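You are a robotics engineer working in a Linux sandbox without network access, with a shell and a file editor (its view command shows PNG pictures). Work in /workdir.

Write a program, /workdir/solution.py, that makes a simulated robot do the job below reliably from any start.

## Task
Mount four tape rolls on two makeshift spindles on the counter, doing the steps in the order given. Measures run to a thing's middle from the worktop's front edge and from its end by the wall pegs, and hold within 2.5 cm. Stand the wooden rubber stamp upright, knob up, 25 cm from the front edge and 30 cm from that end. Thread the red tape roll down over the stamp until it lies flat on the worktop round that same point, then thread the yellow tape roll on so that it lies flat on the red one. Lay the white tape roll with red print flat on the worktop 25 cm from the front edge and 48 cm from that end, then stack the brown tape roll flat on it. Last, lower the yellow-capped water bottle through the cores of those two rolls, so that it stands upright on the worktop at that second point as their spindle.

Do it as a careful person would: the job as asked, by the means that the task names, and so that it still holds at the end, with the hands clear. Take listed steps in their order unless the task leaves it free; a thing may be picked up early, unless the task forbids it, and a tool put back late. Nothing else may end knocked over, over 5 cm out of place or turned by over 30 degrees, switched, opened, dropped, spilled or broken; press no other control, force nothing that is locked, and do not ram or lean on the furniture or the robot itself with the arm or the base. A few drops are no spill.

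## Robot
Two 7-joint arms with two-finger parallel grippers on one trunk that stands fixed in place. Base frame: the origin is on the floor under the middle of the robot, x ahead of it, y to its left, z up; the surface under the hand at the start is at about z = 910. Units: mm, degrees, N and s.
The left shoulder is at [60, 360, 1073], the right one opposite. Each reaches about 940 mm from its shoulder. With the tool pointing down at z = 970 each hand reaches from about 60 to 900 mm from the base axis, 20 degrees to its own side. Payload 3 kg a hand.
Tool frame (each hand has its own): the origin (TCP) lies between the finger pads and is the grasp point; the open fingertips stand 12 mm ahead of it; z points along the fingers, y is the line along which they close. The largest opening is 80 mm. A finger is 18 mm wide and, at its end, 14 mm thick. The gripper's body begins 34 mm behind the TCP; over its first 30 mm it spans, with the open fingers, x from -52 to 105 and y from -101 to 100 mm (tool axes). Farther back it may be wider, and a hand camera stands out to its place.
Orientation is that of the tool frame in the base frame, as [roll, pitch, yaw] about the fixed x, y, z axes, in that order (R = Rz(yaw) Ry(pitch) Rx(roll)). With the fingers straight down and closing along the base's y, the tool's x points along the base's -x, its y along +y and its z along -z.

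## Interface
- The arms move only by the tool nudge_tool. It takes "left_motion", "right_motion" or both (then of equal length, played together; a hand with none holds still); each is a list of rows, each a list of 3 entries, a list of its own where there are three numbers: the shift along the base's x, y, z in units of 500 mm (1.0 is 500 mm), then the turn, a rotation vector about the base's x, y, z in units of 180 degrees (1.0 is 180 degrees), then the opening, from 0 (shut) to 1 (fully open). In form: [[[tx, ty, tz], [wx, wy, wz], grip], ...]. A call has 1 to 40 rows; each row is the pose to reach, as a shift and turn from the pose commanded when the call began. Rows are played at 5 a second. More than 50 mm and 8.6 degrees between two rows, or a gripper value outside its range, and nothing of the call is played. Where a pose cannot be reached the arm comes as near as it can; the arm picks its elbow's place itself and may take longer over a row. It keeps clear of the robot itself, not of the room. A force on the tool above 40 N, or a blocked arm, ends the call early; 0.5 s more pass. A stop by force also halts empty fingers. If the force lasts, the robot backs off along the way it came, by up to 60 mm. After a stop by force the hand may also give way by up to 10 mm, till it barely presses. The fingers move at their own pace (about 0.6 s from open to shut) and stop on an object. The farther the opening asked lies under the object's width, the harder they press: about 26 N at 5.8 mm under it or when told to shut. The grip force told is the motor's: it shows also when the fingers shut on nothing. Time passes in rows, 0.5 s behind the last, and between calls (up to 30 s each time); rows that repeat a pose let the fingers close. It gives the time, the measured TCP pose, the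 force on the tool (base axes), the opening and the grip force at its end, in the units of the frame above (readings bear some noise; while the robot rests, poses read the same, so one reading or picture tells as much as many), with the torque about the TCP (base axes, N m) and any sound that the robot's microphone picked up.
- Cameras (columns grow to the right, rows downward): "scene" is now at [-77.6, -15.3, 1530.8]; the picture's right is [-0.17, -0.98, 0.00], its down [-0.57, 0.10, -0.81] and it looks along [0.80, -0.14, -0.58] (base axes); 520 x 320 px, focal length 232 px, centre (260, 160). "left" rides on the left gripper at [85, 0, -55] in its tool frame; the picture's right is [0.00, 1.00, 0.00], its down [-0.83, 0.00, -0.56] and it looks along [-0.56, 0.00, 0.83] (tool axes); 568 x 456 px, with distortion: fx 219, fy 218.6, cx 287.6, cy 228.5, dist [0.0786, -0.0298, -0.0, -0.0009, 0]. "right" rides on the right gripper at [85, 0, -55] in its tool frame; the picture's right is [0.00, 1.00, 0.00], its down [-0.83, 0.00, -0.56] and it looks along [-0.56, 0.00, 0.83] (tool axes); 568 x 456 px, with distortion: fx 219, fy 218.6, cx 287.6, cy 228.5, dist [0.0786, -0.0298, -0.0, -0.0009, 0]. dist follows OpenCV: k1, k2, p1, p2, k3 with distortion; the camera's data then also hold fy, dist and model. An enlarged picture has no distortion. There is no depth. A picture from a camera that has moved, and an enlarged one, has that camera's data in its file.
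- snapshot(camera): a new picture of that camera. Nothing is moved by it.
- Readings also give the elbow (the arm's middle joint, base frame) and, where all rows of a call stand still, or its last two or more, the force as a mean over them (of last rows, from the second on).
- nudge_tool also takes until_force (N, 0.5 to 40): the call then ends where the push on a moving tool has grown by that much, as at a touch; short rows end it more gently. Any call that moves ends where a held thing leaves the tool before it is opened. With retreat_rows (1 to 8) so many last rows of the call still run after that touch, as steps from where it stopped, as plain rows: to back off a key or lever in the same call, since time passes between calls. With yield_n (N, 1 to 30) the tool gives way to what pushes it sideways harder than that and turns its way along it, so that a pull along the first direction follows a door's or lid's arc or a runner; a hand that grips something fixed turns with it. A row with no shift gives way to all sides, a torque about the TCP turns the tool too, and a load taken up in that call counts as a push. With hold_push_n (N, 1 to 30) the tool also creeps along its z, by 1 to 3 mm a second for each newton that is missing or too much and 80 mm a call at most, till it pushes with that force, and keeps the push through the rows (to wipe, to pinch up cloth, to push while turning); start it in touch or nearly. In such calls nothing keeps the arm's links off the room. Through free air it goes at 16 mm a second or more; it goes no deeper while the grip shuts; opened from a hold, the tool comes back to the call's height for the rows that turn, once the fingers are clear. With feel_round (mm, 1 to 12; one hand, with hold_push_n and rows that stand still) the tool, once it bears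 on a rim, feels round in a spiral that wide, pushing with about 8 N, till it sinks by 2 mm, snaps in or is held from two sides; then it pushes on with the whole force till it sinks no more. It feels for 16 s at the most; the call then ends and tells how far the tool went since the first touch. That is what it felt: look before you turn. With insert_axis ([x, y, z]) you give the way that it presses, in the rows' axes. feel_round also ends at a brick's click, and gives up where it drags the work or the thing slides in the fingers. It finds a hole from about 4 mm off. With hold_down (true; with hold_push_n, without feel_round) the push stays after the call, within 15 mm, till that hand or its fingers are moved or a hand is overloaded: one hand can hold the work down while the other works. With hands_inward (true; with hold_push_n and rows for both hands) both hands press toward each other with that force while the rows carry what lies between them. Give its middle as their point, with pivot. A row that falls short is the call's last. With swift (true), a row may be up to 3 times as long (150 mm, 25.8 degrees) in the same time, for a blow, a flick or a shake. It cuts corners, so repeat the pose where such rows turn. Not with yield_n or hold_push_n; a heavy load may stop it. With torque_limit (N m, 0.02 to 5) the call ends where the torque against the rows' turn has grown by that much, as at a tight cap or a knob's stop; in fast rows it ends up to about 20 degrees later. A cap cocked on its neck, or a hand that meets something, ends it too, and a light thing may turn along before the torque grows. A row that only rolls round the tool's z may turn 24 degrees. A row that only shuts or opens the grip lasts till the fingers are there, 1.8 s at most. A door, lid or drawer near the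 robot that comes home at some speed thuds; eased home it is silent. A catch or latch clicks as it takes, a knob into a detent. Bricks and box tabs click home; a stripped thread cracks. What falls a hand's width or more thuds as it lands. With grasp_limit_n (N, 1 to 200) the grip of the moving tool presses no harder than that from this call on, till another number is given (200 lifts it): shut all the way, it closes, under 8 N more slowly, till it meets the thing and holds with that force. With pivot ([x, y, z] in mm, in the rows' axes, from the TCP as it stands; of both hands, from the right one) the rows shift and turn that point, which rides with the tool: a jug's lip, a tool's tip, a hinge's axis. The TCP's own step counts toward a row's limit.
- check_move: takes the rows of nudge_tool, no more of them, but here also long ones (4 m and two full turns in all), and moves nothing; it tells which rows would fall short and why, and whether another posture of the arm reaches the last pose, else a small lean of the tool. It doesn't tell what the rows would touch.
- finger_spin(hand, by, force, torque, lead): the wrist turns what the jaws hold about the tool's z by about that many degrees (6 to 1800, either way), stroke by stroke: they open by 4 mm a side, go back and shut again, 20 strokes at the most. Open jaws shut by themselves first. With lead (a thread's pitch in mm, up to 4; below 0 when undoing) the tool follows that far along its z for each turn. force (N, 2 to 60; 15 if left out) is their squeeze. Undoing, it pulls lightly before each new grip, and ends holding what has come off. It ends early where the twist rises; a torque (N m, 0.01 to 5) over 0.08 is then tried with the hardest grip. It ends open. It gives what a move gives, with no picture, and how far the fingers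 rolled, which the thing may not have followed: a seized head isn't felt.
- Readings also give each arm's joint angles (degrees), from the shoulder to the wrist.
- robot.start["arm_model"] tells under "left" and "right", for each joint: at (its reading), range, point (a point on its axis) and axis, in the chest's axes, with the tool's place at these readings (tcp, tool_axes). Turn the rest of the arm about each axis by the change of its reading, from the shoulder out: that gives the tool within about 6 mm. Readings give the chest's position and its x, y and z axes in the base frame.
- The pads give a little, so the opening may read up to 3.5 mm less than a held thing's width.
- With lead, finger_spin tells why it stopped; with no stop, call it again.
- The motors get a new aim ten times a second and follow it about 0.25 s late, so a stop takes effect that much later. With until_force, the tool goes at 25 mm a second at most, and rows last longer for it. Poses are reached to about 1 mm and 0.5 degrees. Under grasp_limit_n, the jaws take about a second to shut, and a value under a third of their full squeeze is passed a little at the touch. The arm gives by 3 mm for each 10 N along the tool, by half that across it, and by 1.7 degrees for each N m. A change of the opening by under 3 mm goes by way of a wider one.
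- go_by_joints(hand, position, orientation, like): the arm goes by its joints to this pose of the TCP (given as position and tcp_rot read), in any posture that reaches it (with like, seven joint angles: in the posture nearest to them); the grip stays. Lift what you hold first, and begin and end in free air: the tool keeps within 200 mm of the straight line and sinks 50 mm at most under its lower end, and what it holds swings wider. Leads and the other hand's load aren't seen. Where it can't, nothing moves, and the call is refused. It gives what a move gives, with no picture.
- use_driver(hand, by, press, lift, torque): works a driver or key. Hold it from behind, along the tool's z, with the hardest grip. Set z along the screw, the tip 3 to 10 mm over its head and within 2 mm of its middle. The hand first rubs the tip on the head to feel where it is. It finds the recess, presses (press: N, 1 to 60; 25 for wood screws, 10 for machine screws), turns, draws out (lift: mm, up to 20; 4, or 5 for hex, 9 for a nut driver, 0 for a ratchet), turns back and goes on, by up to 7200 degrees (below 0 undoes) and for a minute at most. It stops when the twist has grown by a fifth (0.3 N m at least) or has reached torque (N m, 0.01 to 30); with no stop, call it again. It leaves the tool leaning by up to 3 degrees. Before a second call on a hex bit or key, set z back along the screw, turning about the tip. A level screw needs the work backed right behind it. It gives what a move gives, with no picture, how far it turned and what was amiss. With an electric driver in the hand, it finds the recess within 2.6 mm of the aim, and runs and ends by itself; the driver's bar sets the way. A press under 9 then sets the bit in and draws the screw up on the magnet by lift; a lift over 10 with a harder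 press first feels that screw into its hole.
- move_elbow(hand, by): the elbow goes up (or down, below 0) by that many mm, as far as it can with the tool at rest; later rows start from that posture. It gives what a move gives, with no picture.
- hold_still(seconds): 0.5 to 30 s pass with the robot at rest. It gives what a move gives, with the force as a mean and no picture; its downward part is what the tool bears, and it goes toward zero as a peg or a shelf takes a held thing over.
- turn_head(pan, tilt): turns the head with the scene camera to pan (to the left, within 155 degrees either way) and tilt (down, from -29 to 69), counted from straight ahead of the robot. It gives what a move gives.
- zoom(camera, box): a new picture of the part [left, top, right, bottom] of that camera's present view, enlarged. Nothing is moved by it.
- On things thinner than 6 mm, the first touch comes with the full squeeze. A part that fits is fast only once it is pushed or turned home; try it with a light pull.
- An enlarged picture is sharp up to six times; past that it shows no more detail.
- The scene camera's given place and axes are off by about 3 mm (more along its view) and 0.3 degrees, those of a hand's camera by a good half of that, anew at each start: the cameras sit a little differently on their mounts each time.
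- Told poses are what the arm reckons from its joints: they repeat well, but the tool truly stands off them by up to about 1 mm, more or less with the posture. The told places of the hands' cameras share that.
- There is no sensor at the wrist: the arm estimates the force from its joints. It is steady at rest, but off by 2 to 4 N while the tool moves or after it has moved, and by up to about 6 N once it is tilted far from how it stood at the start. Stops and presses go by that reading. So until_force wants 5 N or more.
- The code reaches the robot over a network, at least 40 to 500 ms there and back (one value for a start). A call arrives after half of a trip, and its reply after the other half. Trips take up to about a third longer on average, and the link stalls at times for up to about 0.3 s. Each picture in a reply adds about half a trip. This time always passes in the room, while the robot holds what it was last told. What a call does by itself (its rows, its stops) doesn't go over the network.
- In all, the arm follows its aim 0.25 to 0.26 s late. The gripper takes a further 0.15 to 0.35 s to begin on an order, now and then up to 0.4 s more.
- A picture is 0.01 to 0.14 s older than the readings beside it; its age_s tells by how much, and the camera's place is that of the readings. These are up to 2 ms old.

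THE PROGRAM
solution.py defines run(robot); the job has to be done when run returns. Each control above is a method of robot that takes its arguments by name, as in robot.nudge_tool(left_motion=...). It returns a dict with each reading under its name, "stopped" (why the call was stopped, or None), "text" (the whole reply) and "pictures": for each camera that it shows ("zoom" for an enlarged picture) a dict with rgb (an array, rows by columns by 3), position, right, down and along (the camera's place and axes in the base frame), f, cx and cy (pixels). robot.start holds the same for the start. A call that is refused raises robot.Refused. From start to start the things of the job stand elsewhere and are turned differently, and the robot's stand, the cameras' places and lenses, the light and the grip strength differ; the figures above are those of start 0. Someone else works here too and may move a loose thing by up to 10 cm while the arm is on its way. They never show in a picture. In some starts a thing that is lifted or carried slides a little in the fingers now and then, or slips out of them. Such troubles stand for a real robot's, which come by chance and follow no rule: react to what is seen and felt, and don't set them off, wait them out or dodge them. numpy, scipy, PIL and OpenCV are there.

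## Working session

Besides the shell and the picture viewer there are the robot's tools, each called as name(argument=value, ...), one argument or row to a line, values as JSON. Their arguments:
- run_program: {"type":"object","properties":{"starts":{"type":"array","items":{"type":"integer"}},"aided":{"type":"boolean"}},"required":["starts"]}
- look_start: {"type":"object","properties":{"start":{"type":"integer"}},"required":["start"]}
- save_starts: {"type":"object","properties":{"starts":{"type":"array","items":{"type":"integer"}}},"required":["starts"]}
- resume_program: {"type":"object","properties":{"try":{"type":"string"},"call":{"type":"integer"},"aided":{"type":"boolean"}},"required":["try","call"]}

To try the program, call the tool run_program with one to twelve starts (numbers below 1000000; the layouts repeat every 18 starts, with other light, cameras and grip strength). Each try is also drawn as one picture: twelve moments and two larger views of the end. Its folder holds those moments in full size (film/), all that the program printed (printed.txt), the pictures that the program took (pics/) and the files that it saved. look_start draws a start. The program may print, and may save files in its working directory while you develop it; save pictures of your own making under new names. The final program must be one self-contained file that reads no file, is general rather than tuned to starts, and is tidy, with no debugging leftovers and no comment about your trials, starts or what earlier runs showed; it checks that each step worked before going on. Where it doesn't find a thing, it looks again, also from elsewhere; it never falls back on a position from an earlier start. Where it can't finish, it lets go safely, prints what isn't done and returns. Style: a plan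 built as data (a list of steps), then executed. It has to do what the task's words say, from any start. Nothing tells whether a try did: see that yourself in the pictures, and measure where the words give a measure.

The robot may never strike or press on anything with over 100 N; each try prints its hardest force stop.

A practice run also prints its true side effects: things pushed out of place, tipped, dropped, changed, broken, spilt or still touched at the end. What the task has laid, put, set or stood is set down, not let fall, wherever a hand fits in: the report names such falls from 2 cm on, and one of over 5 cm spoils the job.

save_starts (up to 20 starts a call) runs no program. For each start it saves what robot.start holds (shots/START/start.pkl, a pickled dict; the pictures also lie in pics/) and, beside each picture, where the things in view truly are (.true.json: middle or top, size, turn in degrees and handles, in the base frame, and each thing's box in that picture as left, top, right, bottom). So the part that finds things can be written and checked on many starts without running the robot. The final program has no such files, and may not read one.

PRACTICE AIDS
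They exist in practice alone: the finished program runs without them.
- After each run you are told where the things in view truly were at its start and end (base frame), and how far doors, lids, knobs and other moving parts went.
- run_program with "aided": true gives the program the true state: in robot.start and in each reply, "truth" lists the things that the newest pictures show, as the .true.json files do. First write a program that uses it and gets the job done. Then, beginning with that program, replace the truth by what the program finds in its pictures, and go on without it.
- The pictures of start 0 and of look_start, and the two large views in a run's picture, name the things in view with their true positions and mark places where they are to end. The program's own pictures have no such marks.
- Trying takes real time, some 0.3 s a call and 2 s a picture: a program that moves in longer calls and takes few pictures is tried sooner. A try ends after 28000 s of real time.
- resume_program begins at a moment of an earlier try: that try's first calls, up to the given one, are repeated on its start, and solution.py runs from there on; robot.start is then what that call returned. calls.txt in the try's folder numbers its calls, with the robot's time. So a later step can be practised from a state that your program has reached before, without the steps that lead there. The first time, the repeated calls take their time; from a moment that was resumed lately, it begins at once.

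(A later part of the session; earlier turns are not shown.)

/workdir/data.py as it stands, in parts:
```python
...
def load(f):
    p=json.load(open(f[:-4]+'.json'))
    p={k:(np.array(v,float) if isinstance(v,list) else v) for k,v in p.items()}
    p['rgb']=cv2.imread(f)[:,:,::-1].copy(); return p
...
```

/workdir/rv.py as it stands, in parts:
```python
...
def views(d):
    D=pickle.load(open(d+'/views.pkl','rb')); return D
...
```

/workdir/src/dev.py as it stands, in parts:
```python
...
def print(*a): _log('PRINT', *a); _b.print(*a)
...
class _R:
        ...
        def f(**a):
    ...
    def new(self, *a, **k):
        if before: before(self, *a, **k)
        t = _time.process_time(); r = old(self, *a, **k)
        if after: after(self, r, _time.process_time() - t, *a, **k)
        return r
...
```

```bash
cd /workdir; cat src/dev.py src/fault.py mkfault.py build.py summ.py; ls runs | tail -20
```

```text
# ======================= DEV PATCH (not in the final program) =======================
import time as _time, pickle as _pickle, builtins as _b, traceback as _tb
np.set_printoptions(precision=1, suppress=True, linewidth=200)
_LOG = open('log.txt', 'w'); _S = dict(n=0, t=0, truth=[], views=[])
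def _log(*a): _LOG.write('%3d %6.1f ' % (_S['n'], _S['t']) + ' '.join(str(x) for x in a) + '\n'); _LOG.flush()
def print(*a): _log('PRINT', *a); _b.print(*a)
def _p(T): return '%s t%.1f' % (T[:3, 3], tilt_of(T))
def _true(name, pose):
    key = {'roll': 'tape roll', 'stamp': 'rubber stamp', 'bottle': 'water bottle'}[SHAPES[name].kind]
    m = place(pose, UP * {'roll': 25, 'stamp': 39, 'bottle': 106}[SHAPES[name].kind])
    c = [t for t in _S['truth'] if t['name'] == key]
    if not c: return ''
    t = min(c, key=lambda t: np.linalg.norm(m - t['centre']))
    return 'ERR %s truetilt %s' % (m - t['centre'], t['tilt'])
class _R:
    def __init__(s, r): s._r = r; s.start = r.start; s.Refused = r.Refused
    def __getattr__(s, k):
        def f(**a):
            _S['n'] += 1
            r = getattr(s._r, k)(**a)
            _S['t'] = r.get('time', _S['t']); _S['truth'] = r.get('truth', _S['truth'])
            if k == 'nudge_tool':
                h = 'left' if 'left_motion' in a else 'right'
                ex = [l for l in r['text'].split('\n') if not l.startswith(('time', 'left', 'right', 'chest', 'head', 'stopped'))]
                T = pose_of(r[h + '_position'], Rotation.from_euler('xyz', r[h + '_tcp_rot'], degrees=True).as_matrix())
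                _log('   mv', h[0], len(a[h + '_motion']), T[:3, 3], 'yaw %.0f lean %.0f q7 %.0f/%.0f rch %.0f' % (yaw_of(h, T), 180 - tilt_of(T), r[h + '_joint angles'][6], last_joint(h, T), spare_reach(h, T)), 'w', r[h + '_width'], 'gf', r[h + '_gripper_force'], 'F', r[h + '_wrist_force'], 'g%s' % a.get('until_force', ''), ('STOP ' + str(r['stopped'])[:90]) if r['stopped'] else '', ' | '.join(ex)[:200])
            return r
        return f
def _wrap(cls, name, before=None, after=None):
    old = getattr(cls, name)
    def new(self, *a, **k):
        if before: before(self, *a, **k)
        t = _time.process_time(); r = old(self, *a, **k)
        if after: after(self, r, _time.process_time() - t, *a, **k)
        return r
    setattr(cls, name, new)
def _look(self, v, dt, other):
    _log('   look', self.side)
    _S['views'].append(dict(n=_S['n'], side=self.side, white=self.white, shift=self.tool[:3, :3] @ self.camera_offset, tool=self.tool, width=self.width, clear=np.packbits(v.clear > 0), load=self.load and (self.load.name, self.load.seat), poses=_S['w'].scene.poses, truth=_S['truth']))
_wrap(Hand, 'look', after=_look)
def _acc(self, r, dt, name, fit, side):
    took = self.known[name].pose is fit.pose
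    if took or fit.error < 2: _log('      saw' if took else '      (saw)', name, _p(fit.pose), 'sup %.2f seen %.2f err %.1f' % (fit.support, fit.seen, fit.error), _true(name, fit.pose))
_wrap(Scene, 'accept', after=_acc)
_wrap(Scene, 'track', after=lambda s, r, dt, n, v, side: r is False and n in s.known and _log('      MISSED', n, settle(n, v, s.known[n].pose, s.poses).support))
_wrap(Scene, 'find', after=lambda s, r, dt, n, v: _log('      find', n, r, 'cpu %.1f' % dt))
_wrap(Worker, 'survey', before=lambda s: _log('SURVEY'), after=lambda s, r, dt: _log('  corner', _p(s.scene.corner), 'yaw %.1f' % np.degrees(s.scene.corner[1, 0]), 'clutter', len(s.scene.clutter), 'cpu %.1f' % dt) or _S.setdefault('clutter', s.scene.clutter))
_wrap(Worker, 'carry_out', before=lambda s, st: _log('STEP', st.thing))
_wrap(Worker, 'choose_grip', after=lambda s, c, dt, *a: _log('  grip', a[0], c.hand.side, c.grip.at, c.grip.lean, 'cost %.1f cpu %.1f' % (c.cost, dt)))
_wrap(Room, 'route', after=lambda s, r, dt, h, g: (len(r) > 1 or dt > 1) and _log('  route', len(r), 'cpu %.1f' % dt))
_wrap(Worker, 'feel_load', after=lambda s, v, dt, h: _log('      held', h.load.name, 'tcp in thing', inverse(h.load.seat)[:3, 3], _p(h.tool @ h.load.seat), 'sup %.2f' % fit_thing(h.load.name, v, h.tool @ h.load.seat, {}, FIXED).support, _true(h.load.name, h.tool @ h.load.seat)))
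for _n in ('inspect', 'clear_away', 'put_aside', 'free_hands', 'lower', 'let_go', 'pick_up'):
    _wrap(Worker, _n, before=lambda s, *a, _n=_n: _log(' ' + _n, *[x for x in a if isinstance(x, str)]))
_wrap(Worker, '__init__', before=lambda s, r: _S.update(w=s))
_run = run
def run(robot):
    try: _run(_R(robot))
    except Exception:
        _log('CRASH', _tb.format_exc()); raise
    finally:
        sc = _S['w'].scene
        _log('END', {n: _p(p) for n, p in sc.poses.items()}, 'cpu %.0f' % _time.process_time())
        _pickle.dump(dict(views=_S['views'], clutter=_S.get('clutter'), corner=sc.corner), open('views.pkl', 'wb'))
_TAB={639.0: ['drop:stamp:0.5:15:-50'], 501.0: ['drop:red:0.9:92:0'], 549.0: ['drop:brown:0.7:70:0', 'fool:red:60:-70'], 505.0: ['drop:bottle:0.3:114:0', 'fool:stamp:90:30'], 543.0: ['drop:white:0.4:30:-55', 'fool:bottle:-70:-60'], 575.0: ['drop:yellow:0.85:92:0', 'fool:white:-20:90']}

_F=[]
_run2=run
def run(robot):
    x=robot.start['left_position'][0]; k=min(_TAB,key=lambda k:abs(k-x))
    if abs(k-x)<1.5: _F.extend(f.split(':') for f in _TAB[k])
    _log('FAULTS',_F); _run2(robot)
_bo=Worker.bring_over
def _bring(self,hand,goal):
    for f in _F:
        if f[0]=='drop' and f[1]==hand.load.name:   # drop:name:share:height:tilt
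            _F.remove(f); share,h,tilt=map(float,f[2:5]); load=hand.load
            now=hand.tool@load.seat; p=now[:3,3]+share*(goal[:3,3]-now[:3,3]); 
            R=hand.tool[:3,:3]@turn('Y',-tilt); T=pose_of((0,0,0),R); P=place(T@load.seat,SHAPES[load.name].points)
            T[:3,3]=[*(p[:2]-P.mean(0)[:2]),910+h-P[:,2].min()]
            hand.move(shifted(hand.tool,UP*max(T[2,3]-hand.tool[2,3],0))); hand.move(T); _log('FAULT drop',f)
            o=hand.opening; hand.set_opening(min(hand.width+25,80)); hand.play([hand.tool]*3); hand.set_opening(o); hand.move(shifted(hand.tool,UP*5))
        if f[0]=='fool2' and f[1]==hand.load.name:  # the thing under it is elsewhere than believed
            _F.remove(f); k=self.scene.known[f[2]]; k.pose=shifted(k.pose,[float(f[3]),float(f[4]),0]); goal=shifted(goal,[float(f[3]),float(f[4]),0]); _log('FAULT',f)
    return _bo(self,hand,goal)
Worker.bring_over=_bring
_ho=Worker.hover
def _hover(self,name,choose):
    for f in _F:
        if f[0]=='fool' and f[1]==name:
            _F.remove(f); k=self.scene.known[name]; k.pose=shifted(k.pose,[float(f[2]),float(f[3]),0]); _log('FAULT',f)
    return _ho(self,name,choose)
Worker.hover=_hover
import sys,pickle,json
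tab={}
for a in sys.argv[1:]:
    s,f=a.split('=',1); tab[round(pickle.load(open(f'/workdir/shots/{s}/start.pkl','rb'))['left_position'][0],0)]=f.split(',')
open('/workdir/src/fault.py','w').write('_TAB=%r\n'%tab+'''
_F=[]
_run2=run
def run(robot):
    x=robot.start['left_position'][0]; k=min(_TAB,key=lambda k:abs(k-x))
    if abs(k-x)<1.5: _F.extend(f.split(':') for f in _TAB[k])
    _log('FAULTS',_F); _run2(robot)
_bo=Worker.bring_over
def _bring(self,hand,goal):
    for f in _F:
        if f[0]=='drop' and f[1]==hand.load.name:   # drop:name:share:height:tilt
            _F.remove(f); share,h,tilt=map(float,f[2:5]); load=hand.load
            now=hand.tool@load.seat; p=now[:3,3]+share*(goal[:3,3]-now[:3,3]); 
            R=hand.tool[:3,:3]@turn('Y',-tilt); T=pose_of((0,0,0),R); P=place(T@load.seat,SHAPES[load.name].points)
            T[:3,3]=[*(p[:2]-P.mean(0)[:2]),910+h-P[:,2].min()]
            hand.move(shifted(hand.tool,UP*max(T[2,3]-hand.tool[2,3],0))); hand.move(T); _log('FAULT drop',f)
            o=hand.opening; hand.set_opening(min(hand.width+25,80)); hand.play([hand.tool]*3); hand.set_opening(o); hand.move(shifted(hand.tool,UP*5))
        if f[0]=='fool2' and f[1]==hand.load.name:  # the thing under it is elsewhere than believed
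            _F.remove(f); k=self.scene.known[f[2]]; k.pose=shifted(k.pose,[float(f[3]),float(f[4]),0]); goal=shifted(goal,[float(f[3]),float(f[4]),0]); _log('FAULT',f)
    return _bo(self,hand,goal)
Worker.bring_over=_bring
_ho=Worker.hover
def _hover(self,name,choose):
    for f in _F:
        if f[0]=='fool' and f[1]==name:
            _F.remove(f); k=self.scene.known[name]; k.pose=shifted(k.pose,[float(f[2]),float(f[3]),0]); _log('FAULT',f)
    return _ho(self,name,choose)
Worker.hover=_hover
''')
import glob,sys
s=''.join(open(f).read() for f in sorted(glob.glob('/workdir/src/p[0-9]_*.py')))
for a in sys.argv[1:]: s+=open(f'/workdir/src/{a}.py').read()
open('/workdir/solution.py','w').write(s); compile(s,'solution.py','exec'); print(s.count('\n'),'lines')
import sys,re,glob
for d in sorted(sum((glob.glob(f'runs/{a}*') for a in sys.argv[1:]),[]),key=lambda d:(d[:8],int(d.split('start')[1]))):
    L=open(d+'/log.txt').read().split('\n'); out=[]
    c=[l for l in L if ' corner ' in l][:1]
    print('==',d,re.sub(r'.*corner (\[.*?\]).*yaw (\S+).*',r'\1 \2',c[0]) if c else '', 'steps',''.join(l.split('STEP ')[1][:2]+' ' for l in L if 'STEP' in l),'lowers',sum(l.endswith(' lower') for l in L),'surveys',sum('SURVEY' in l for l in L),'missed',[l.split()[0]+l.split()[3] for l in L if 'MISSED' in l])
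    for l in L:
        if 'PRINT' in l and 'All steps' not in l or 'CRASH' in l or ('STOP' in l and ' g6 ' not in l): print('   ',re.sub(r'yaw.*? w ','w ',l)[:170])
014_start17
014_start18
014_start19
014_start20
015_start13
015_start21
015_start22
015_start23
015_start24
015_start25
015_start26
015_start27
015_start28
015_start29
016_start2
016_start4
016_start5
016_start6
016_start7
016_start9
```

```bash
cd /workdir; python3 summ.py 016; grep -n "FAULT" runs/016_start7/log.txt; awk '/FAULT drop/{f=1} f{print; n++} n>22{exit}' runs/016_start7/log.txt | cut -c1-220
```

```text
== runs/016_start2 [478. 350. 910.] 0.0 steps st st re ye wh br bo  lowers 7 surveys 3 missed []
     20   34.9 PRINT Trouble: the right arm fell short of its aim.
== runs/016_start4 [479. 350. 910.] -0.2 steps st re re ye wh br bo  lowers 6 surveys 3 missed ['57red', '57red', '57red']
     44   72.9 PRINT Trouble: the red slipped from the fingers.
== runs/016_start5 [478.9 298.3 910. ] 0.0 steps st re ye wh br wh wh wh  lowers 5 surveys 5 missed ['29red', '110brown', '123brown', '123brown', '123brown', '123brown', '123white', '123white', '123white', '123white']
    106  149.5    mv r 4 [ 704.  -145.6 1019.1] w 13.2 gf 44.0 F [-0.3, 0.3, -0.8] g7 STOP stopped in row 3 (right hand): the force on the tool changed by as much as was aske
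    110  152.8 PRINT Trouble: the brown is not where it was set down.
    123  173.8 PRINT Trouble: no hand can get at the brown.
    133  192.1 PRINT Trouble: no hand can get at the brown.
    143  206.9 PRINT Trouble: no hand can get at the brown.
    153  221.5 PRINT Not done: lay the white roll on the second point; stack the brown roll on the white one; lower the bottle through both cores.
== runs/016_start6 [478. 400. 910.] 0.2 steps st re ye wh br bo bo bo bo  lowers 5 surveys 4 missed ['13stamp', '129bottle']
    117  172.5 PRINT Trouble: the bottle slipped from the fingers.
    129  193.1 PRINT Trouble: no hand can get at the bottle.
    139  209.5 PRINT Trouble: no hand can get at the bottle.
    149  225.2 PRINT Trouble: no hand can get at the bottle.
    149  225.2 PRINT Not done: lower the bottle through both cores.
== runs/016_start7 [477.3 349.7 910. ] 0.0 steps st re ye wh  lowers 3 surveys 1 missed []
     83  124.8 PRINT Trouble: the white slipped from the fingers.
     84  126.3 PRINT Trouble: the right arm fell short of its aim.
     85  127.6 PRINT Trouble: the right arm fell short of its aim.
     86  128.9 PRINT Trouble: the right arm fell short of its aim.
     87  130.1 PRINT Trouble: the right arm fell short of its aim.
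     88  131.4 PRINT Trouble: the right arm fell short of its aim.
     89  132.7 PRINT Trouble: the right arm fell short of its aim.
     90  134.0 PRINT Trouble: the right arm fell short of its aim.
     90  134.0 PRINT Not done: lay the white roll on the second point; stack the brown roll on the white one; lower the bottle through both cores.
== runs/016_start9 [478.1 348.2 910. ] 0.0 steps st st re ye ye wh br bo  lowers 6 surveys 4 missed ['32stamp', '32stamp', '32stamp', '32stamp', '93red', '93yellow', '93yellow', '93yellow', '102brown', '114white']
     19   33.5 PRINT Trouble: the stamp slipped from the fingers.
     80  127.0 PRINT Trouble: the yellow slipped from the fingers.
1:  0    0.0 FAULTS [['drop', 'white', '0.4', '30', '-55'], ['fool', 'bottle', '-70', '-60']]
146: 79  119.6 FAULT drop ['drop', 'white', '0.4', '30', '-55']
 79  119.6 FAULT drop ['drop', 'white', '0.4', '30', '-55']
 80  121.1    mv r 3 [ 619.6 -168.6 1000.2] yaw 30 lean 55 q7 -9/-16 rch -3 w 37.9 gf 0.0 F [-0.6, -1.0, 0.1] g  
 81  122.3    mv r 3 [ 619.7 -168.6 1000.2] yaw 30 lean 55 q7 -9/-16 rch -3 w 37.9 gf 0.1 F [-0.4, -1.5, 0.8] g  
 82  123.9    mv r 3 [ 619.7 -168.6 1000.2] yaw 30 lean 55 q7 -9/-16 rch -3 w 0.0 gf 28.2 F [-0.6, -1.9, 0.7] g  
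 83  124.8    mv r 2 [ 619.9 -168.2 1005.2] yaw 30 lean 55 q7 -9/-16 rch -4 w 0.0 gf 28.5 F [-1.5, -1.6, 0.0] g  
 83  124.8 PRINT Trouble: the white slipped from the fingers.
 83  124.8  free_hands
 84  126.3    mv r 6 [ 621.2 -167.  1007.6] yaw 30 lean 55 q7 -14/-16 rch -6 w 7.9 gf 0.1 F [-0.1, -2.5, 1.7] g  
 84  126.3 PRINT Trouble: the right arm fell short of its aim.
 84  126.3  free_hands
 85  127.6    mv r 5 [ 621.2 -167.1 1007.6] yaw 30 lean 55 q7 -14/-16 rch -6 w 16.1 gf 0.1 F [-0.7, -2.9, 1.7] g  
 85  127.6 PRINT Trouble: the right arm fell short of its aim.
 85  127.6  free_hands
 86  128.9    mv r 5 [ 621.4 -166.9 1008.7] yaw 30 lean 55 q7 -14/-16 rch -6 w 24.0 gf 0.1 F [-0.7, -1.6, 0.6] g  
 86  128.9 PRINT Trouble: the right arm fell short of its aim.
 86  128.9  free_hands
 87  130.1    mv r 6 [ 621.3 -166.9 1008.7] yaw 30 lean 55 q7 -14/-16 rch -6 w 31.9 gf 0.0 F [-1.2, -1.9, 0.7] g  
 87  130.1 PRINT Trouble: the right arm fell short of its aim.
 87  130.1  free_hands
 88  131.4    mv r 6 [ 621.2 -166.8 1009.7] yaw 30 lean 55 q7 -14/-16 rch -6 w 40.1 gf 0.0 F [-0.9, -1.4, 1.3] g  
 88  131.4 PRINT Trouble: the right arm fell short of its aim.
 88  131.4  free_hands
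 89  132.7    mv r 5 [ 621.2 -166.8 1009.7] yaw 30 lean 55 q7 -15/-16 rch -6 w 48.0 gf 0.0 F [-1.4, -2.6, 1.5] g  
```

```bash
cd /workdir; awk '/FAULT drop/{f=1} f{print; n++} n>95{exit}' runs/016_start5/log.txt | grep -v "(saw)" | cut -c1-200
```

```text
 96  138.1 FAULT drop ['drop', 'brown', '0.7', '70', '0']
 97  139.6    mv r 3 [ 719.  -202.3 1016.1] yaw 31 lean 0 q7 -16/-18 rch 105 w 38.2 gf 0.0 F [-0.2, -0.2, 0.5] g  
 98  140.8    mv r 3 [ 719.1 -202.3 1016.1] yaw 31 lean 0 q7 -16/-18 rch 105 w 38.2 gf 0.1 F [-0.1, -0.1, 0.4] g  
 99  142.3    mv r 3 [ 719.3 -202.6 1017.1] yaw 31 lean 0 q7 -16/-18 rch 104 w 14.0 gf 43.9 F [0.4, -1.1, 2.7] g  
100  143.2    mv r 2 [ 719.8 -202.5 1020.1] yaw 31 lean 0 q7 -16/-18 rch 103 w 13.8 gf 44.0 F [-0.7, 0.6, -1.8] g  
100  143.2   route 2 cpu 0.1
101  145.0    mv r 5 [ 629.6 -202.4 1028.6] yaw 31 lean 0 q7 -15/-16 rch 185 w 13.8 gf 43.9 F [0.3, 0.4, -2.1] g  
102  146.5    mv r 5 [ 705.2 -145.6 1028.2] yaw 34 lean 0 q7 -13/-15 rch 98 w 13.8 gf 43.8 F [-1.7, 0.0, 0.2] g  
103  146.5    look right
103  146.5       held brown tcp in thing [-34.7  26.6  35.8] [ 728.4 -182.8  992.6] t0.5 sup 0.00 ERR [-0.5 -7.7 30.6] truetilt 14
104  146.5    look left
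104  146.5  lower
105  148.1    mv r 2 [ 705.  -145.9 1028.2] yaw 34 lean 0 q7 -14/-15 rch 100 w 13.8 gf 43.7 F [-1.5, -0.4, 0.7] g  
106  149.5    mv r 4 [ 704.  -145.6 1019.1] yaw 34 lean 0 q7 -13/-15 rch 104 w 13.2 gf 44.0 F [-0.3, 0.3, -0.8] g7 STOP stopped in row 3 (right hand): the force on the tool changed by as much as was a
107  149.5    look right
107  149.5       held brown tcp in thing [-35.9  24.6  57.9] [ 728.  -180.6  960.4] t1.4 sup 0.92 ERR [-0.1 -1.3  0.4] truetilt 2
107  149.5  let_go
108  151.1    mv r 3 [ 704.8 -145.6 1019.9] yaw 34 lean 1 q7 -14/-15 rch 101 w 20.2 gf 0.4 F [0.0, 0.6, 0.4] g  
109  152.8    mv r 6 [ 705.1 -146.5 1089.5] yaw 34 lean 1 q7 -14/-15 rch 80 w 20.2 gf 0.0 F [-0.1, 1.3, -0.3] g  
110  152.8    look right
110  152.8       MISSED brown 0.0
110  152.8 PRINT Trouble: the brown is not where it was set down.
110  152.8  free_hands
111  154.8    mv r 6 [ 704.8 -146.8 1149.3] yaw 34 lean 1 q7 -14/-15 rch 57 w 28.2 gf 0.1 F [0.7, 0.3, -0.9] g  
111  154.8 SURVEY
112  157.8    mv l 12 [ 610.2  189.4 1190.4] yaw -0 lean 20 q7 17/19 rch 57 w 80.0 gf 0.2 F [0.2, 0.3, 0.7] g  
113  157.8    look left
114  161.1    mv r 13 [ 500.3 -420.5 1200.1] yaw 35 lean 0 q7 -41/-43 rch 225 w 28.2 gf 0.1 F [0.6, 0.7, 1.4] g  
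115  163.1    mv r 3 [ 500.4 -420.4 1200.1] yaw 35 lean 0 q7 -41/-43 rch 225 w 80.0 gf 0.1 F [0.2, 0.6, 1.4] g  
116  166.1    mv l 12 [ 500.2  370.7 1199.8] yaw -35 lean 0 q7 -35/-36 rch 227 w 80.0 gf 0.0 F [0.9, -0.8, 0.5] g  
117  166.1    look left
118  168.8    mv r 10 [ 540.2 -169.4 1230. ] yaw -0 lean 5 q7 20/21 rch 168 w 80.0 gf 0.1 F [1.1, 0.5, 0.8] g  
119  168.8    look right
120  171.3    mv r 9 [ 639.6 -380.1 1189.7] yaw 0 lean 5 q7 -2/-2 rch 106 w 80.0 gf 0.1 F [0.2, 0.3, 0.3] g  
121  171.3    look right
122  173.8    mv r 9 [ 499.9 -420.4 1200.6] yaw 35 lean 0 q7 -42/-43 rch 225 w 80.0 gf 0.2 F [0.0, 0.3, 0.3] g  
123  173.8    look right
123  173.8       MISSED brown 0.0
123  173.8       MISSED brown 0.0
123  173.8       MISSED brown 0.0
123  173.8       MISSED brown 0.0
123  173.8       saw brown [ 750.8 -271.1  960. ] t90.0 sup 0.72 seen 1.00 err 1.9 ERR [ 0.6 -1.3  0. ] truetilt 90
123  173.8       find brown True cpu 1.8
123  173.8       MISSED white 0.14857142857142858
123  173.8       MISSED white 0.33121019108280253
123  173.8       MISSED white 0.1885245901639344
123  173.8       MISSED white 0.23214285714285715
123  173.8       saw white [ 722.3 -141.4  909.8] t0.0 sup 0.94 seen 1.00 err 2.3 ERR [ 0.3 -1.4 -0.2] truetilt 0
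123  173.8       find white True cpu 1.4
123  173.8       saw bottle [ 835.7 -209.8  909.8] t0.0 sup 0.95 seen 1.00 err 3.4 ERR [ 1.7 -0.8 -0.2] truetilt 0
123  173.8   corner [478.9 298.3 910. ] t0.0 yaw 0.0 clutter 6026 cpu 4.9
123  173.8 STEP white
123  173.8  clear_away brown
123  173.8 PRINT Trouble: no hand can get at the brown.
123  173.8  free_hands
123  173.8 SURVEY
124  181.3    mv l 12 [ 609.6  189.  1190. ] yaw -0 lean 20 q7 17/19 rch 57 w 80.0 gf 0.1 F [0.9, 0.1, 0.3] g  
125  181.3    look left
126  184.4    mv l 12 [ 500.2  371.1 1199.7] yaw -35 lean 0 q7 -36/-36 rch 228 w 80.0 gf 0.1 F [-0.4, -1.6, 2.1] g  
127  184.4    look left
128  187.1    mv r 10 [ 539.8 -169.1 1229.8] yaw 0 lean 5 q7 19/21 rch 168 w 80.0 gf 0.0 F [0.9, 0.0, 1.1] g  
129  187.1    look right
130  189.6    mv r 9 [ 641.3 -381.1 1189.5] yaw 0 lean 5 q7 -1/-2 rch 104 w 80.0 gf 0.1 F [0.7, 0.1, -0.6] g  
131  189.6    look right
132  192.1    mv r 9 [ 498.9 -419.9 1201. ] yaw 35 lean 0 q7 -44/-43 rch 225 w 80.0 gf 0.0 F [0.0, -0.4, 0.6] g  
133  192.1    look right
133  192.1       saw brown [ 748.9 -271.9  960. ] t90.0 sup 0.60 seen 1.00 err 2.5 ERR [-1.2 -2.  -0. ] truetilt 90
133  192.1       saw brown [ 751.3 -271.   959.9] t90.0 sup 0.74 seen 1.00 err 1.9 ERR [ 1.3 -1.2 -0.1] truetilt 90
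133  192.1       saw white [ 722.6 -141.8  909.7] t0.0 sup 0.97 seen 1.00 err 2.3 ERR [ 0.6 -1.8 -0.3] truetilt 0
133  192.1       saw white [ 722.4 -141.8  909.5] t0.0 sup 0.90 seen 0.95 err 2.4 ERR [ 0.4 -1.8 -0.5] truetilt 0
133  192.1       saw bottle [ 836.3 -210.2  909.7] t0.0 sup 0.96 seen 1.00 err 3.4 ERR [ 2.3 -1.2 -0.3] truetilt 0
133  192.1   corner [478.9 298.3 910. ] t0.0 yaw 0.0 clutter 6139 cpu 1.1
133  192.1 STEP white
133  192.1  clear_away brown
133  192.1 PRINT Trouble: no hand can get at the brown.
133  192.1  free_hands
133  192.1 SURVEY
134  196.0    mv l 12 [ 609.8  189.4 1190. ] yaw 0 lean 20 q7 18/20 rch 57 w 80.0 gf 0.1 F [2.1, -0.4, 1.8] g  
135  196.0    look left
136  199.1    mv l 12 [ 499.9  370.4 1200.1] yaw -35 lean 0 q7 -36/-37 rch 227 w 80.0 gf 0.1 F [0.4, -0.8, 0.4] g  
137  199.1    look left
138  201.8    mv r 10 [ 539.9 -169.7 1230.1] yaw 0 lean 5 q7 18/21 rch 169 w 80.0 gf 0.1 F [1.1, -0.4, -0.3] g  
139  201.8    look right
140  204.3    mv r 9 [ 640.3 -380.6 1188.8] yaw 0 lean 5 q7 -1/-2 rch 105 w 80.0 gf 0.0 F [-0.4, 1.2, 0.3] g  
141  204.3    look right
142  206.9    mv r 9 [ 499.9 -419.1 1200.7] yaw 35 lean 0 q7 -46/-42 rch 224 w 80.0 gf 0.1 F [0.5, 0.3, 1.0] g  
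143  206.9    look right
143  206.9       saw brown [ 748.4 -272.1  959.8] t90.0 sup 0.60 seen 1.00 err 2.5 ERR [-1.6 -2.3 -0.2] truetilt 90
143  206.9       saw brown [ 751.  -271.1  959.7] t90.0 sup 0.71 seen 1.00 err 1.9 ERR [ 0.9 -1.3 -0.3] truetilt 90
143  206.9       saw white [ 722.7 -141.9  909.4] t0.0 sup 0.97 seen 1.00 err 2.3 ERR [ 0.7 -1.9 -0.6] truetilt 0
143  206.9       saw white [ 722.3 -141.8  909.3] t0.1 sup 0.90 seen 0.94 err 2.4 ERR [ 0.3 -1.8 -0.7] truetilt 0
143  206.9       saw bottle [ 835.8 -210.2  909.6] t0.0 sup 0.93 seen 1.00 err 3.4 ERR [ 1.8 -1.3 -0.4] truetilt 0
143  206.9   corner [478.9 298.3 910. ] t0.0 yaw 0.0 clutter 6028 cpu 1.1
143  206.9 STEP white
143  206.9  clear_away brown
143  206.9 PRINT Trouble: no hand can get at the brown.
```

```bash
cd /workdir; ls runs/016_start5/pics | sed -n '20,40p' | tr '\n' ' '; python3 -c "
from PIL import Image
import glob
fs=[f for f in sorted(glob.glob('runs/016_start5/pics/*right.png')) if int(f.split('/')[-1][:3]) in range(100,112)]
print(fs)
ims=[Image.open(f) for f in fs]
W=sum(i.width for i in ims); o=Image.new('RGB',(W,ims[0].height)); x=0
for i in ims: o.paste(i,(x,0)); x+=i.width
o.save('pics/o.png')
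"; grep -n "" runs/016_start5/calls.txt | sed -n '104,112p' | cut -c1-300
```

```text
022_left.png 024_left.json 024_left.png 025_right.json 025_right.png 033_left.json 033_left.png 035_left.json 035_left.png 038_left.json 038_left.png 044_left.json 044_left.png 048_left.json 048_left.png 049_right.json 049_right.png 055_left.json 055_left.png 059_left.json 059_left.png ['runs/016_start5/pics/101_right.png', 'runs/016_start5/pics/105_right.png', 'runs/016_start5/pics/109_right.png']
104:104 146.9 s snapshot
105:105 148.1 s nudge_tool
106:106 149.5 s nudge_tool
107:107 149.5 s snapshot
108:108 151.1 s nudge_tool
109:109 152.8 s nudge_tool
110:110 152.9 s snapshot
111:111 154.8 s nudge_tool
112:112 157.8 s nudge_tool
```

```bash
cd /workdir; ls runs/016_start5/pics | grep png | tr '\n' ' '; grep -n "snapshot" runs/016_start5/calls.txt | sed -n '25,36p' | cut -c1-60
```

```text
000_left.png 000_right.png 000_scene.png 002_left.png 006_left.png 008_right.png 011_right.png 013_right.png 016_left.png 022_left.png 024_left.png 025_right.png 033_left.png 035_left.png 038_left.png 044_left.png 048_left.png 049_right.png 055_left.png 059_left.png 061_left.png 067_left.png 071_left.png 072_right.png 077_left.png 080_left.png 085_right.png 092_right.png 096_right.png 097_left.png 101_right.png 105_right.png 109_right.png 115_right.png 125_right.png 126_left.png 129_right.png 133_right.png 136_left.png 141_left.png 143_right.png 146_right.png 148_right.png 151_left.png 153_left.png 155_right.png 157_right.png 160_right.png 162_left.png 164_left.png 166_right.png 169_right.png 171_right.png 173_left.png 175_left.png 178_right.png 180_right.png 182_right.png 75:75 106.8 s snapshot
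78:78 113.2 s snapshot
79:79 113.4 s snapshot
83:83 117.8 s snapshot
86:86 121.6 s snapshot
89:89 127.9 s snapshot
94:94 135.1 s snapshot
103:103 146.6 s snapshot
104:104 146.9 s snapshot
107:107 149.5 s snapshot
110:110 152.9 s snapshot
113:113 157.9 s snapshot
```

View /workdir/pics/o.png

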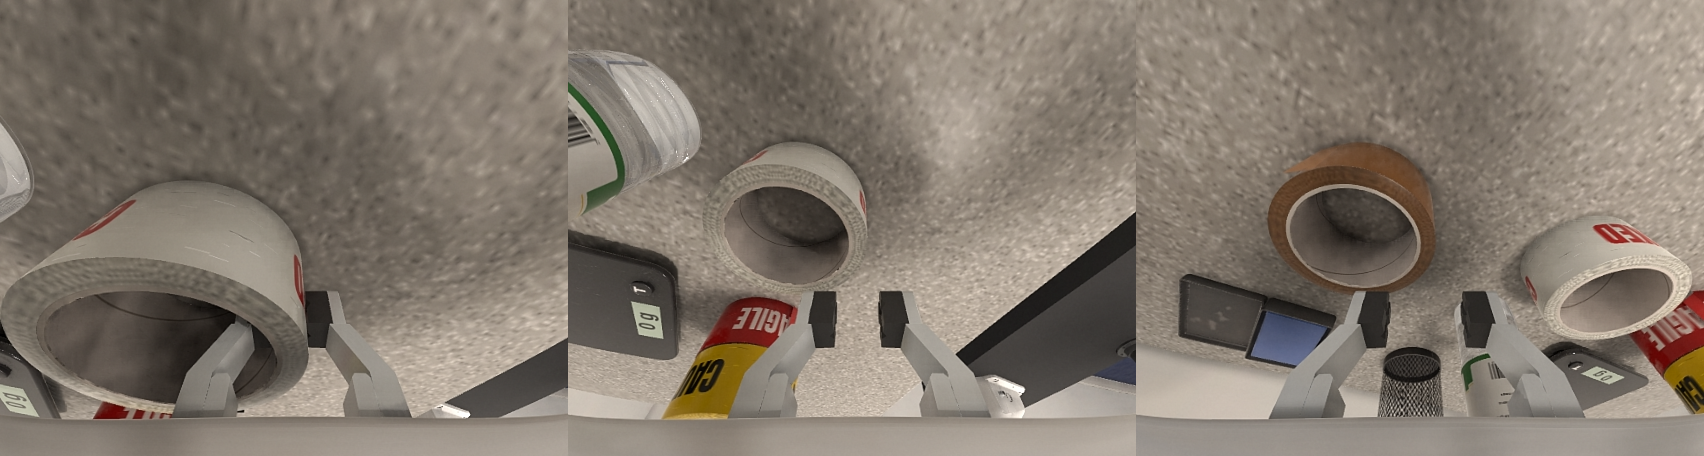

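```bash
cd /workdir; python3 -c "
from PIL import Image
fs=['runs/016_start5/pics/%s_right.png'%n for n in (125,129,133)]
ims=[Image.open(f) for f in fs]
W=sum(i.width for i in ims); o=Image.new('RGB',(W,ims[0].height)); x=0
for i in ims: o.paste(i,(x,0)); x+=i.width
o.save('pics/o.png')
"
```

```text
(no output)
```

View /workdir/pics/o.png

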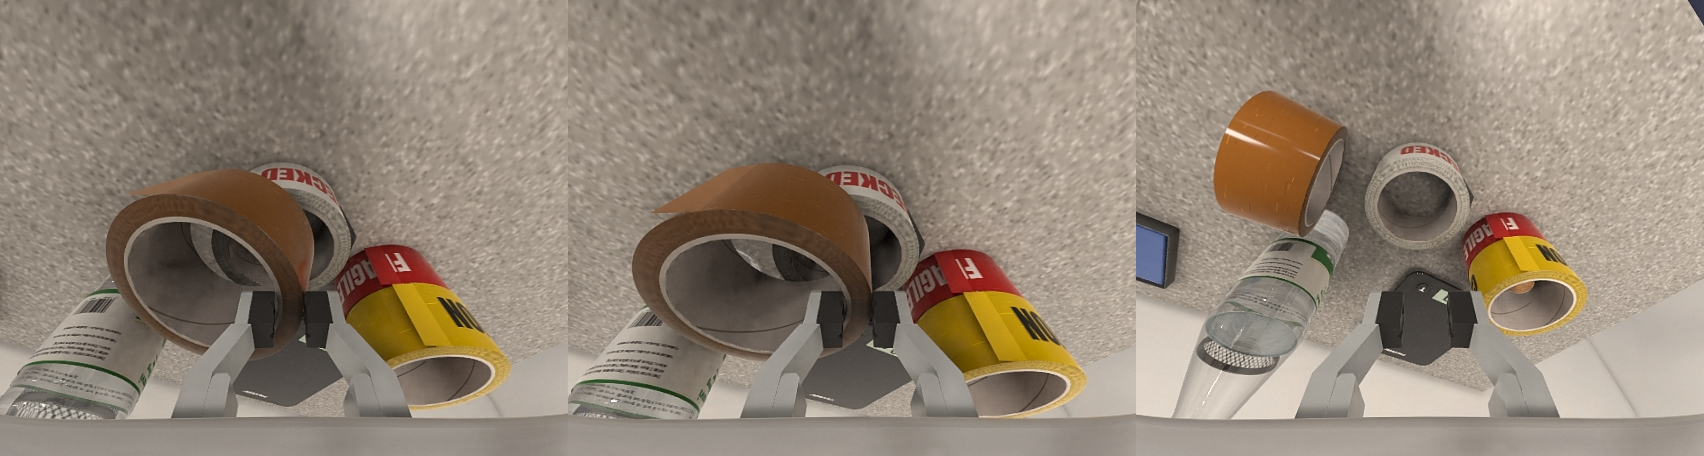

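```bash
cd /workdir; cat lib.py | head -60; sed -n 1,40p t_err.py; grep -h "mv" runs/015_start21/log.txt | tail -22 | cut -c1-140
```

```text
import glob,pickle,json,numpy as np,cv2,sys,time
exec(''.join(open(f).read() for f in sorted(glob.glob('/workdir/src/p[0-9]_*.py'))),globals())
np.set_printoptions(precision=2,suppress=True,linewidth=200)
def tool_of(r,h): return pose_of(r[h+'_position'],Rotation.from_euler('xyz',r[h+'_tcp_rot'],degrees=True).as_matrix())
def start(s): return pickle.load(open(f'/workdir/shots/{s}/start.pkl','rb'))
def sview(s,h):
    st=start(s); p=st['pictures'][h]; wp=white_point(p)
    if h=='scene': return View(p,wp)
    T=tool_of(st,h); o=camera_offset(View(p,wp),T,st[h+'_width']); v=View(p,wp,T[:3,:3]@o); v.clear=v.without([place(T,box_corners(b)) for b in [*finger_boxes(80),[(-23,23),(-104,104),(-60,-34)]]]); return v
def truth(s):
    T={}
    for c in('scene','left','right'):
        th=json.load(open(f'/workdir/shots/{s}/pics/000_{c}.true.json'))['things']
        r=[t for t in th if t['name']=='tape roll']
        if len(r)==4:
            for n,t in zip(['red','yellow','white','brown'],r): T[n]=pose_of(t['centre'][:2]+[910])
        for t in th:
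            if t['name']=='rubber stamp': T['stamp']=pose_of(t['centre'][:2]+[910],turn('Z',t['yaw']))
            if t['name']=='water bottle' and t['centre'][2]<1100: T['bottle']=pose_of(t['centre'][:2]+[910])
            if 'worktop' in t['name']: T['corner']=np.array([t['top'][0]-308,t['top'][1]+1100])
    return T
def draw(view,items,sc=2,crop=None):
    im=np.clip(view.rgb*140,0,255).astype(np.uint8)[:,:,::-1]; im=cv2.resize(im,None,fx=sc,fy=sc,interpolation=cv2.INTER_CUBIC); U=[]
    for n,p in items:
        e=edges_of(n,view,p); P=place(p,e[:,:3]); ok=view.shows(P); uv=(view.project(P)+.5)*sc-.5; U.append(uv)
        for u,o in zip(uv,ok): cv2.circle(im,(int(round(u[0])),int(round(u[1]))),1 if sc>1 else 0,(0,255,0) if o else (255,0,0),-1)
    if crop:
        U=np.vstack(U); c=(U.max(0)+U.min(0))/2; im=cv2.getRectSubPix(im,crop,tuple(map(float,c.round()+.5)))
    return im
def grid(ims,n,f='pics/o.png'):
    ims=list(ims)
    while len(ims)%n: ims.append(ims[0]*0)
    cv2.imwrite(f,np.vstack([np.hstack(ims[i:i+n]) for i in range(0,len(ims),n)]))
from rv import *
import lib
KEY={'roll':'tape roll','stamp':'rubber stamp','bottle':'water bottle'}
MID={'roll':25,'stamp':39,'bottle':106}
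def allviews(d):
    V=views(d)['views']
    fs=[f for f in sorted(glob.glob(d+'/pics/*.png'),key=lambda f:int(f.split('/')[-1].split('_')[0])) if '/000_' not in f]
    fs=fs[len(fs)-len(V):]
    for f,r in zip(fs,V):
        v=View(data.load(f),r['white'],r['shift']); v.clear=np.unpackbits(r['clear'])[:v.clear.size].reshape(v.clear.shape); yield v,r
def trueposes(r,skip=None):
    T={}
    for n,p in r['poses'].items():
        if r.get('load') and r['load'][0]==n: continue
        k=SHAPES[n].kind; m=place(p,UP*MID[k]); c=[t for t in r['truth'] if t['name']==KEY[k] and np.linalg.norm(m-t['centre'])<20 and t['tilt']==0]
        if c and tilt_of(p)<3: T[n]=pose_of(np.array(c[0]['centre'])-UP*MID[k],level(p)@p[:3,:3])
    return T
if __name__=='__main__':
  out=[]
  for d in sorted(glob.glob('runs/012_*')):
    for v,r in allviews(d):
        T=trueposes(r); P=dict(r['poses']); P.update(T)
        if r.get('load'): P[r['load'][0]]=r['tool']@r['load'][1]
        for n,p in T.items():
            f=fit_thing(n,v,p,P); s=settle(n,v,p,P)
            if f.seen>0.2:
                m=middle_of(n,p); ray=m-v.position; px=v.project(m)
                out.append(dict(d=d,n=r['n'],name=n,sup=f.support,seen=f.seen,gr=f.grain,dist=np.linalg.norm(ray),sin=-unit(ray)[2],off=np.linalg.norm(px-v.centre),err=apart(f.pose,p),serr=moved(n,s.pose,p),ssup=s.support,est=s.error,sseen=s.seen))
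  pickle.dump(out,open('errs.pkl','wb'))
104  171.0    mv r 3 [ 702.9 -143.5  995.5] yaw 32 lean 0 q7 -12/-14 rch 107 w 19.9 gf 0.0 F [-0.3, -0.1, -0.2] g  
105  173.0    mv r 6 [ 702.5 -143.9 1066. ] yaw 32 lean 0 q7 -12/-14 rch 89 w 19.9 gf 0.1 F [0.0, -0.2, -2.0] g  
107  177.3    mv r 13 [ 806.1 -283.9 1157.2] yaw 19 lean 50 q7 -38/-18 rch 153 w 69.5 gf 0.1 F [0.6, 1.1, -2.6] g  
109  179.1    mv r 2 [ 808.6 -287.9 1155.8] yaw 21 lean 52 q7 -47/-22 rch 154 w 69.5 gf 0.1 F [-0.6, 2.0, -2.2] g  
111  181.1    mv r 4 [ 823.6 -292.  1145.4] yaw 34 lean 52 q7 -65/-38 rch 131 w 69.5 gf 0.1 F [0.2, 1.1, -2.2] g  
112  184.2    mv r 7 [ 860.2 -267.9 1110.8] yaw 34 lean 52 q7 -62/-38 rch 103 w 69.5 gf 0.2 F [0.6, 0.3, -1.5] g8  
113  186.3    mv r 3 [ 860.2 -268.  1110.9] yaw 34 lean 52 q7 -62/-38 rch 103 w 30.6 gf 29.0 F [1.2, 0.1, -2.1] g  
114  187.8    mv r 4 [ 860.8 -268.1 1143.9] yaw 34 lean 52 q7 -58/-36 rch 95 w 30.6 gf 29.5 F [-0.1, 0.6, -6.9] g  
116  190.5    mv r 7 [ 813.2 -237.4 1255.4] yaw 30 lean 52 q7 -42/-25 rch 106 w 30.6 gf 28.7 F [0.6, 0.0, -7.1] g  
117  192.5    mv r 6 [ 726.1 -180.  1226. ] yaw 23 lean 52 q7 -26/-10 rch 193 w 30.6 gf 29.2 F [1.6, -0.5, -7.1] g  
120  194.9    mv r 2 [ 726.4 -179.9 1224.8] yaw 23 lean 52 q7 -26/-10 rch 195 w 30.6 gf 28.9 F [0.7, 1.2, -6.7] g  
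121  200.0    mv r 12 [ 727.4 -181.2 1122.7] yaw 23 lean 52 q7 -44/-12 rch 227 w 30.6 gf 29.2 F [1.2, 0.6, -6.6] g7  
122  202.3    mv r 8 [ 726.3 -180.4 1111.4] yaw 23 lean 53 q7 -50/-12 rch 230 w 30.6 gf 29.7 F [0.7, -0.2, -5.6] g6 STOP stopped in row 8 (r
124  204.5    mv r 3 [ 726.4 -180.4 1111.3] yaw 23 lean 53 q7 -50/-12 rch 230 w 69.5 gf 0.1 F [0.7, 1.0, -3.1] g  
125  206.4    mv r 6 [ 675.  -202.9 1153.5] yaw 23 lean 53 q7 -57/-13 rch 273 w 69.5 gf 0.2 F [0.3, 0.8, -3.0] g  
127  210.2    mv l 12 [ 610.   189.9 1190.5] yaw 0 lean 20 q7 16/20 rch 56 w 79.8 gf 0.1 F [-1.7, 0.4, 1.0] g  
129  214.0    mv r 13 [ 499.2 -419.8 1199.9] yaw 35 lean 0 q7 -50/-43 rch 226 w 69.5 gf 0.1 F [0.8, 0.6, -1.2] g  
130  215.8    mv r 3 [ 499.8 -420.  1200.1] yaw 35 lean 0 q7 -50/-43 rch 225 w 79.6 gf 0.2 F [0.2, -0.9, -0.5] g  
131  219.0    mv l 12 [ 499.3  370.4 1199.8] yaw -35 lean 0 q7 -35/-37 rch 229 w 79.8 gf 0.1 F [0.2, -0.9, 1.1] g  
133  222.2    mv r 10 [ 539.7 -169.8 1230.5] yaw -0 lean 5 q7 13/21 rch 168 w 79.6 gf 0.0 F [0.5, -0.7, -0.6] g  
135  225.2    mv r 9 [ 640.4 -380.4 1189.8] yaw 0 lean 5 q7 1/-2 rch 105 w 79.6 gf 0.0 F [-0.9, 1.4, 0.3] g  
137  228.1    mv r 9 [ 499.5 -419.6 1200.4] yaw 35 lean 0 q7 -52/-43 rch 225 w 79.6 gf 0.1 F [0.5, 0.5, -0.9] g  
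```

```bash
cd /workdir; for d in runs/01[2-6]*; do grep -H "slipped" $d/log.txt | cut -c1-110; done; python3 - <<'E'
import pickle,glob,numpy as np
np.set_printoptions(precision=0,suppress=True)
for d in sorted(glob.glob('runs/01[2-5]*'),key=lambda d:int(d.split('start')[1]))[:18]:
    V=pickle.load(open(d+'/views.pkl','rb'))
    P=[v['poses'] for v in V['views'] if len(v['poses'])==6]
    if not P: continue
    P=P[0]
    print(d[5:],V['corner'][:2,3],{k:P[k][:2,3] for k in ('stamp','bottle')})
E
```

```text
runs/012_start1/log.txt: 20   37.6 PRINT Trouble: the stamp slipped from the fingers.
runs/012_start2/log.txt: 24   40.3 PRINT Trouble: the stamp slipped from the fingers.
runs/013_start11/log.txt: 20   38.8 PRINT Trouble: the stamp slipped from the fingers.
runs/015_start23/log.txt: 19   34.8 PRINT Trouble: the stamp slipped from the fingers.
runs/016_start4/log.txt: 44   72.9 PRINT Trouble: the red slipped from the fingers.
runs/016_start6/log.txt:117  172.5 PRINT Trouble: the bottle slipped from the fingers.
runs/016_start7/log.txt: 83  124.8 PRINT Trouble: the white slipped from the fingers.
runs/016_start9/log.txt: 19   33.5 PRINT Trouble: the stamp slipped from the fingers.
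runs/016_start9/log.txt: 80  127.0 PRINT Trouble: the yellow slipped from the fingers.
012_start1 [529. 299.] {'stamp': array([573.,  77.]), 'bottle': array([ 937., -250.])}
012_start2 [478. 350.] {'stamp': array([620.,  -3.]), 'bottle': array([ 856., -158.])}
012_start3 [483. 303.] {'stamp': array([ 705., -160.]), 'bottle': array([ 863., -267.])}
012_start4 [474. 357.] {'stamp': array([566., -78.]), 'bottle': array([ 864., -232.])}
012_start5 [474. 299.] {'stamp': array([571.,  19.]), 'bottle': array([ 836., -210.])}
012_start6 [477. 399.] {'stamp': array([524., -45.]), 'bottle': array([ 852., -191.])}
013_start7 [478. 350.] {'stamp': array([647., -92.]), 'bottle': array([ 878., -173.])}
013_start8 [527. 297.] {'stamp': array([ 560., -193.]), 'bottle': array([ 923., -226.])}
013_start9 [478. 348.] {'stamp': array([686., -94.]), 'bottle': array([ 832., -157.])}
013_start10 [478. 348.] {'stamp': array([ 711., -115.]), 'bottle': array([ 894., -208.])}
013_start11 [470. 348.] {'stamp': array([769., -34.]), 'bottle': array([ 874., -168.])}
013_start12 [474. 348.] {'stamp': array([ 692., -258.]), 'bottle': array([ 860., -169.])}
014_start13 [521. 522.] {'stamp': array([551., -41.]), 'bottle': array([ 930., -120.])}
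015_start13 [528. 401.] {'stamp': array([551., -41.]), 'bottle': array([ 929., -121.])}
014_start14 [482. 350.] {'stamp': array([ 706., -122.]), 'bottle': array([ 875., -232.])}
014_start15 [471. 398.] {'stamp': array([648.,  92.]), 'bottle': array([ 834., -160.])}
014_start16 [478. 400.] {'stamp': array([504., -21.]), 'bottle': array([ 860., -113.])}
014_start17 [479. 299.] {'stamp': array([ 608., -190.]), 'bottle': array([ 869., -217.])}
```

```bash
cd /workdir; for d in 012_start1 012_start2 013_start11 015_start23 016_start9; do echo == $d; grep -v "(saw)" runs/$d/log.txt | grep -B5 -A22 "slipped" | grep -E "held|mv|saw stamp" | awk 'NR<=4 || /saw stamp/' | head -6 | cut -c1-210; done
```

```text
== 012_start1
 18   32.9       held stamp tcp in thing [ 0.4 -0.8 49.6] [576.6  75.1 941.9] t4.8 sup 0.71 ERR [-0.8  0.4  0.7] truetilt 4
 19   35.5    mv l 7 [689.5  -1.4 992.1] yaw -25 lean 5 q7 8/5 rch 83 w 28.2 gf 13.8 F [1.3, -0.4, -1.5] g  
 20   37.6    mv l 5 [779.5  -1.1 991.3] yaw -25 lean 5 q7 3/1 rch 4 w 25.6 gf 0.1 F [0.4, 0.3, -1.3] g STOP stopped in row 5 (left hand): the held thing left the tool; the commanded pose is now the  
 21   39.5    mv l 6 [ 775.     1.2 1050.9] yaw -25 lean 5 q7 3/1 rch -4 w 33.5 gf 0.0 F [0.5, 0.4, -1.5] g  
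== 012_start2
 22   36.8    mv r 2 [727.3  50.2 991.7] yaw 43 lean 10 q7 -8/-12 rch 43 w 27.7 gf 7.0 F [-0.1, 0.0, -0.9] g  
 23   38.5    mv r 4 [727.   50.1 969.4] yaw 43 lean 10 q7 -8/-12 rch 48 w 27.7 gf 7.2 F [-0.1, 0.7, 0.5] g7  
 24   40.3    mv r 6 [726.9  50.8 956. ] yaw 43 lean 10 q7 -8/-12 rch 49 w 26.2 gf 0.2 F [-0.6, 0.1, 0.4] g6  
 25   41.9    mv r 5 [ 719.2   43.2 1014.9] yaw 43 lean 10 q7 -8/-12 rch 50 w 34.0 gf 0.0 F [0.8, 0.4, -0.3] g  
== 013_start11
 17   35.0    mv r 4 [766.9 -35.8 991.3] yaw 39 lean 10 q7 -12/-15 rch 49 w 28.1 gf 14.2 F [-0.2, 2.1, -1.4] g  
 18   35.0       held stamp tcp in thing [-0.6  0.3 49.8] [766.3 -35.5 941.5] t0.0 sup 0.82 ERR [-0.7  0.5  0.5] truetilt 0
 19   37.7    mv r 5 [719.7  47.3 991.8] yaw 48 lean 10 q7 -13/-16 rch 52 w 29.1 gf 0.1 F [1.0, 1.0, -0.2] g STOP stopped in row 5 (right hand): the held thing left the tool; the commanded pose is now the 
 20   38.8    mv r 2 [719.8  48.  992.9] yaw 48 lean 10 q7 -13/-17 rch 50 w 26.2 gf 0.0 F [0.0, 1.4, 0.1] g  
== 015_start23
 16   30.0    mv l 3 [570.4  19.7 959.9] yaw -45 lean 10 q7 -11/-12 rch 216 w 28.1 gf 9.3 F [1.0, -0.6, -0.7] g  
 17   31.5    mv l 4 [570.2  20.  991.9] yaw -45 lean 10 q7 -12/-12 rch 210 w 28.1 gf 9.6 F [1.2, -0.3, -1.6] g  
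 18   31.5       held stamp tcp in thing [-0.1  0.1 49.8] [570.1  20.1 942.1] t0.0 sup 0.77 ERR [-0.9  0.1  0.1] truetilt 0
 19   34.8    mv l 8 [727.9   0.1 991.3] yaw -45 lean 10 q7 -15/-17 rch 65 w 26.5 gf 0.1 F [-0.5, 0.2, 0.4] g STOP stopped in row 8 (left hand): the held thing left the tool; the commanded pose is now the  
== 016_start9
 16   29.2    mv r 3 [687.1 -94.6 960.5] yaw 39 lean 10 q7 -16/-17 rch 148 w 28.4 gf 7.6 F [-0.2, -0.7, -0.2] g  
 17   31.1    mv r 4 [686.9 -94.5 991.6] yaw 39 lean 10 q7 -16/-17 rch 144 w 28.8 gf 10.3 F [-1.3, -2.9, -3.6] g  
 18   31.1       held stamp tcp in thing [ 0.5 -0.4 50.5] [686.5 -94.1 941.1] t0.1 sup 0.76 ERR [-0.6  0.9  1.1] truetilt 1
 19   33.5    mv r 8 [728.1  47.6 993.8] yaw 48 lean 10 q7 -15/-17 rch 42 w 24.9 gf 0.0 F [-0.1, -2.8, -1.4] g  
```

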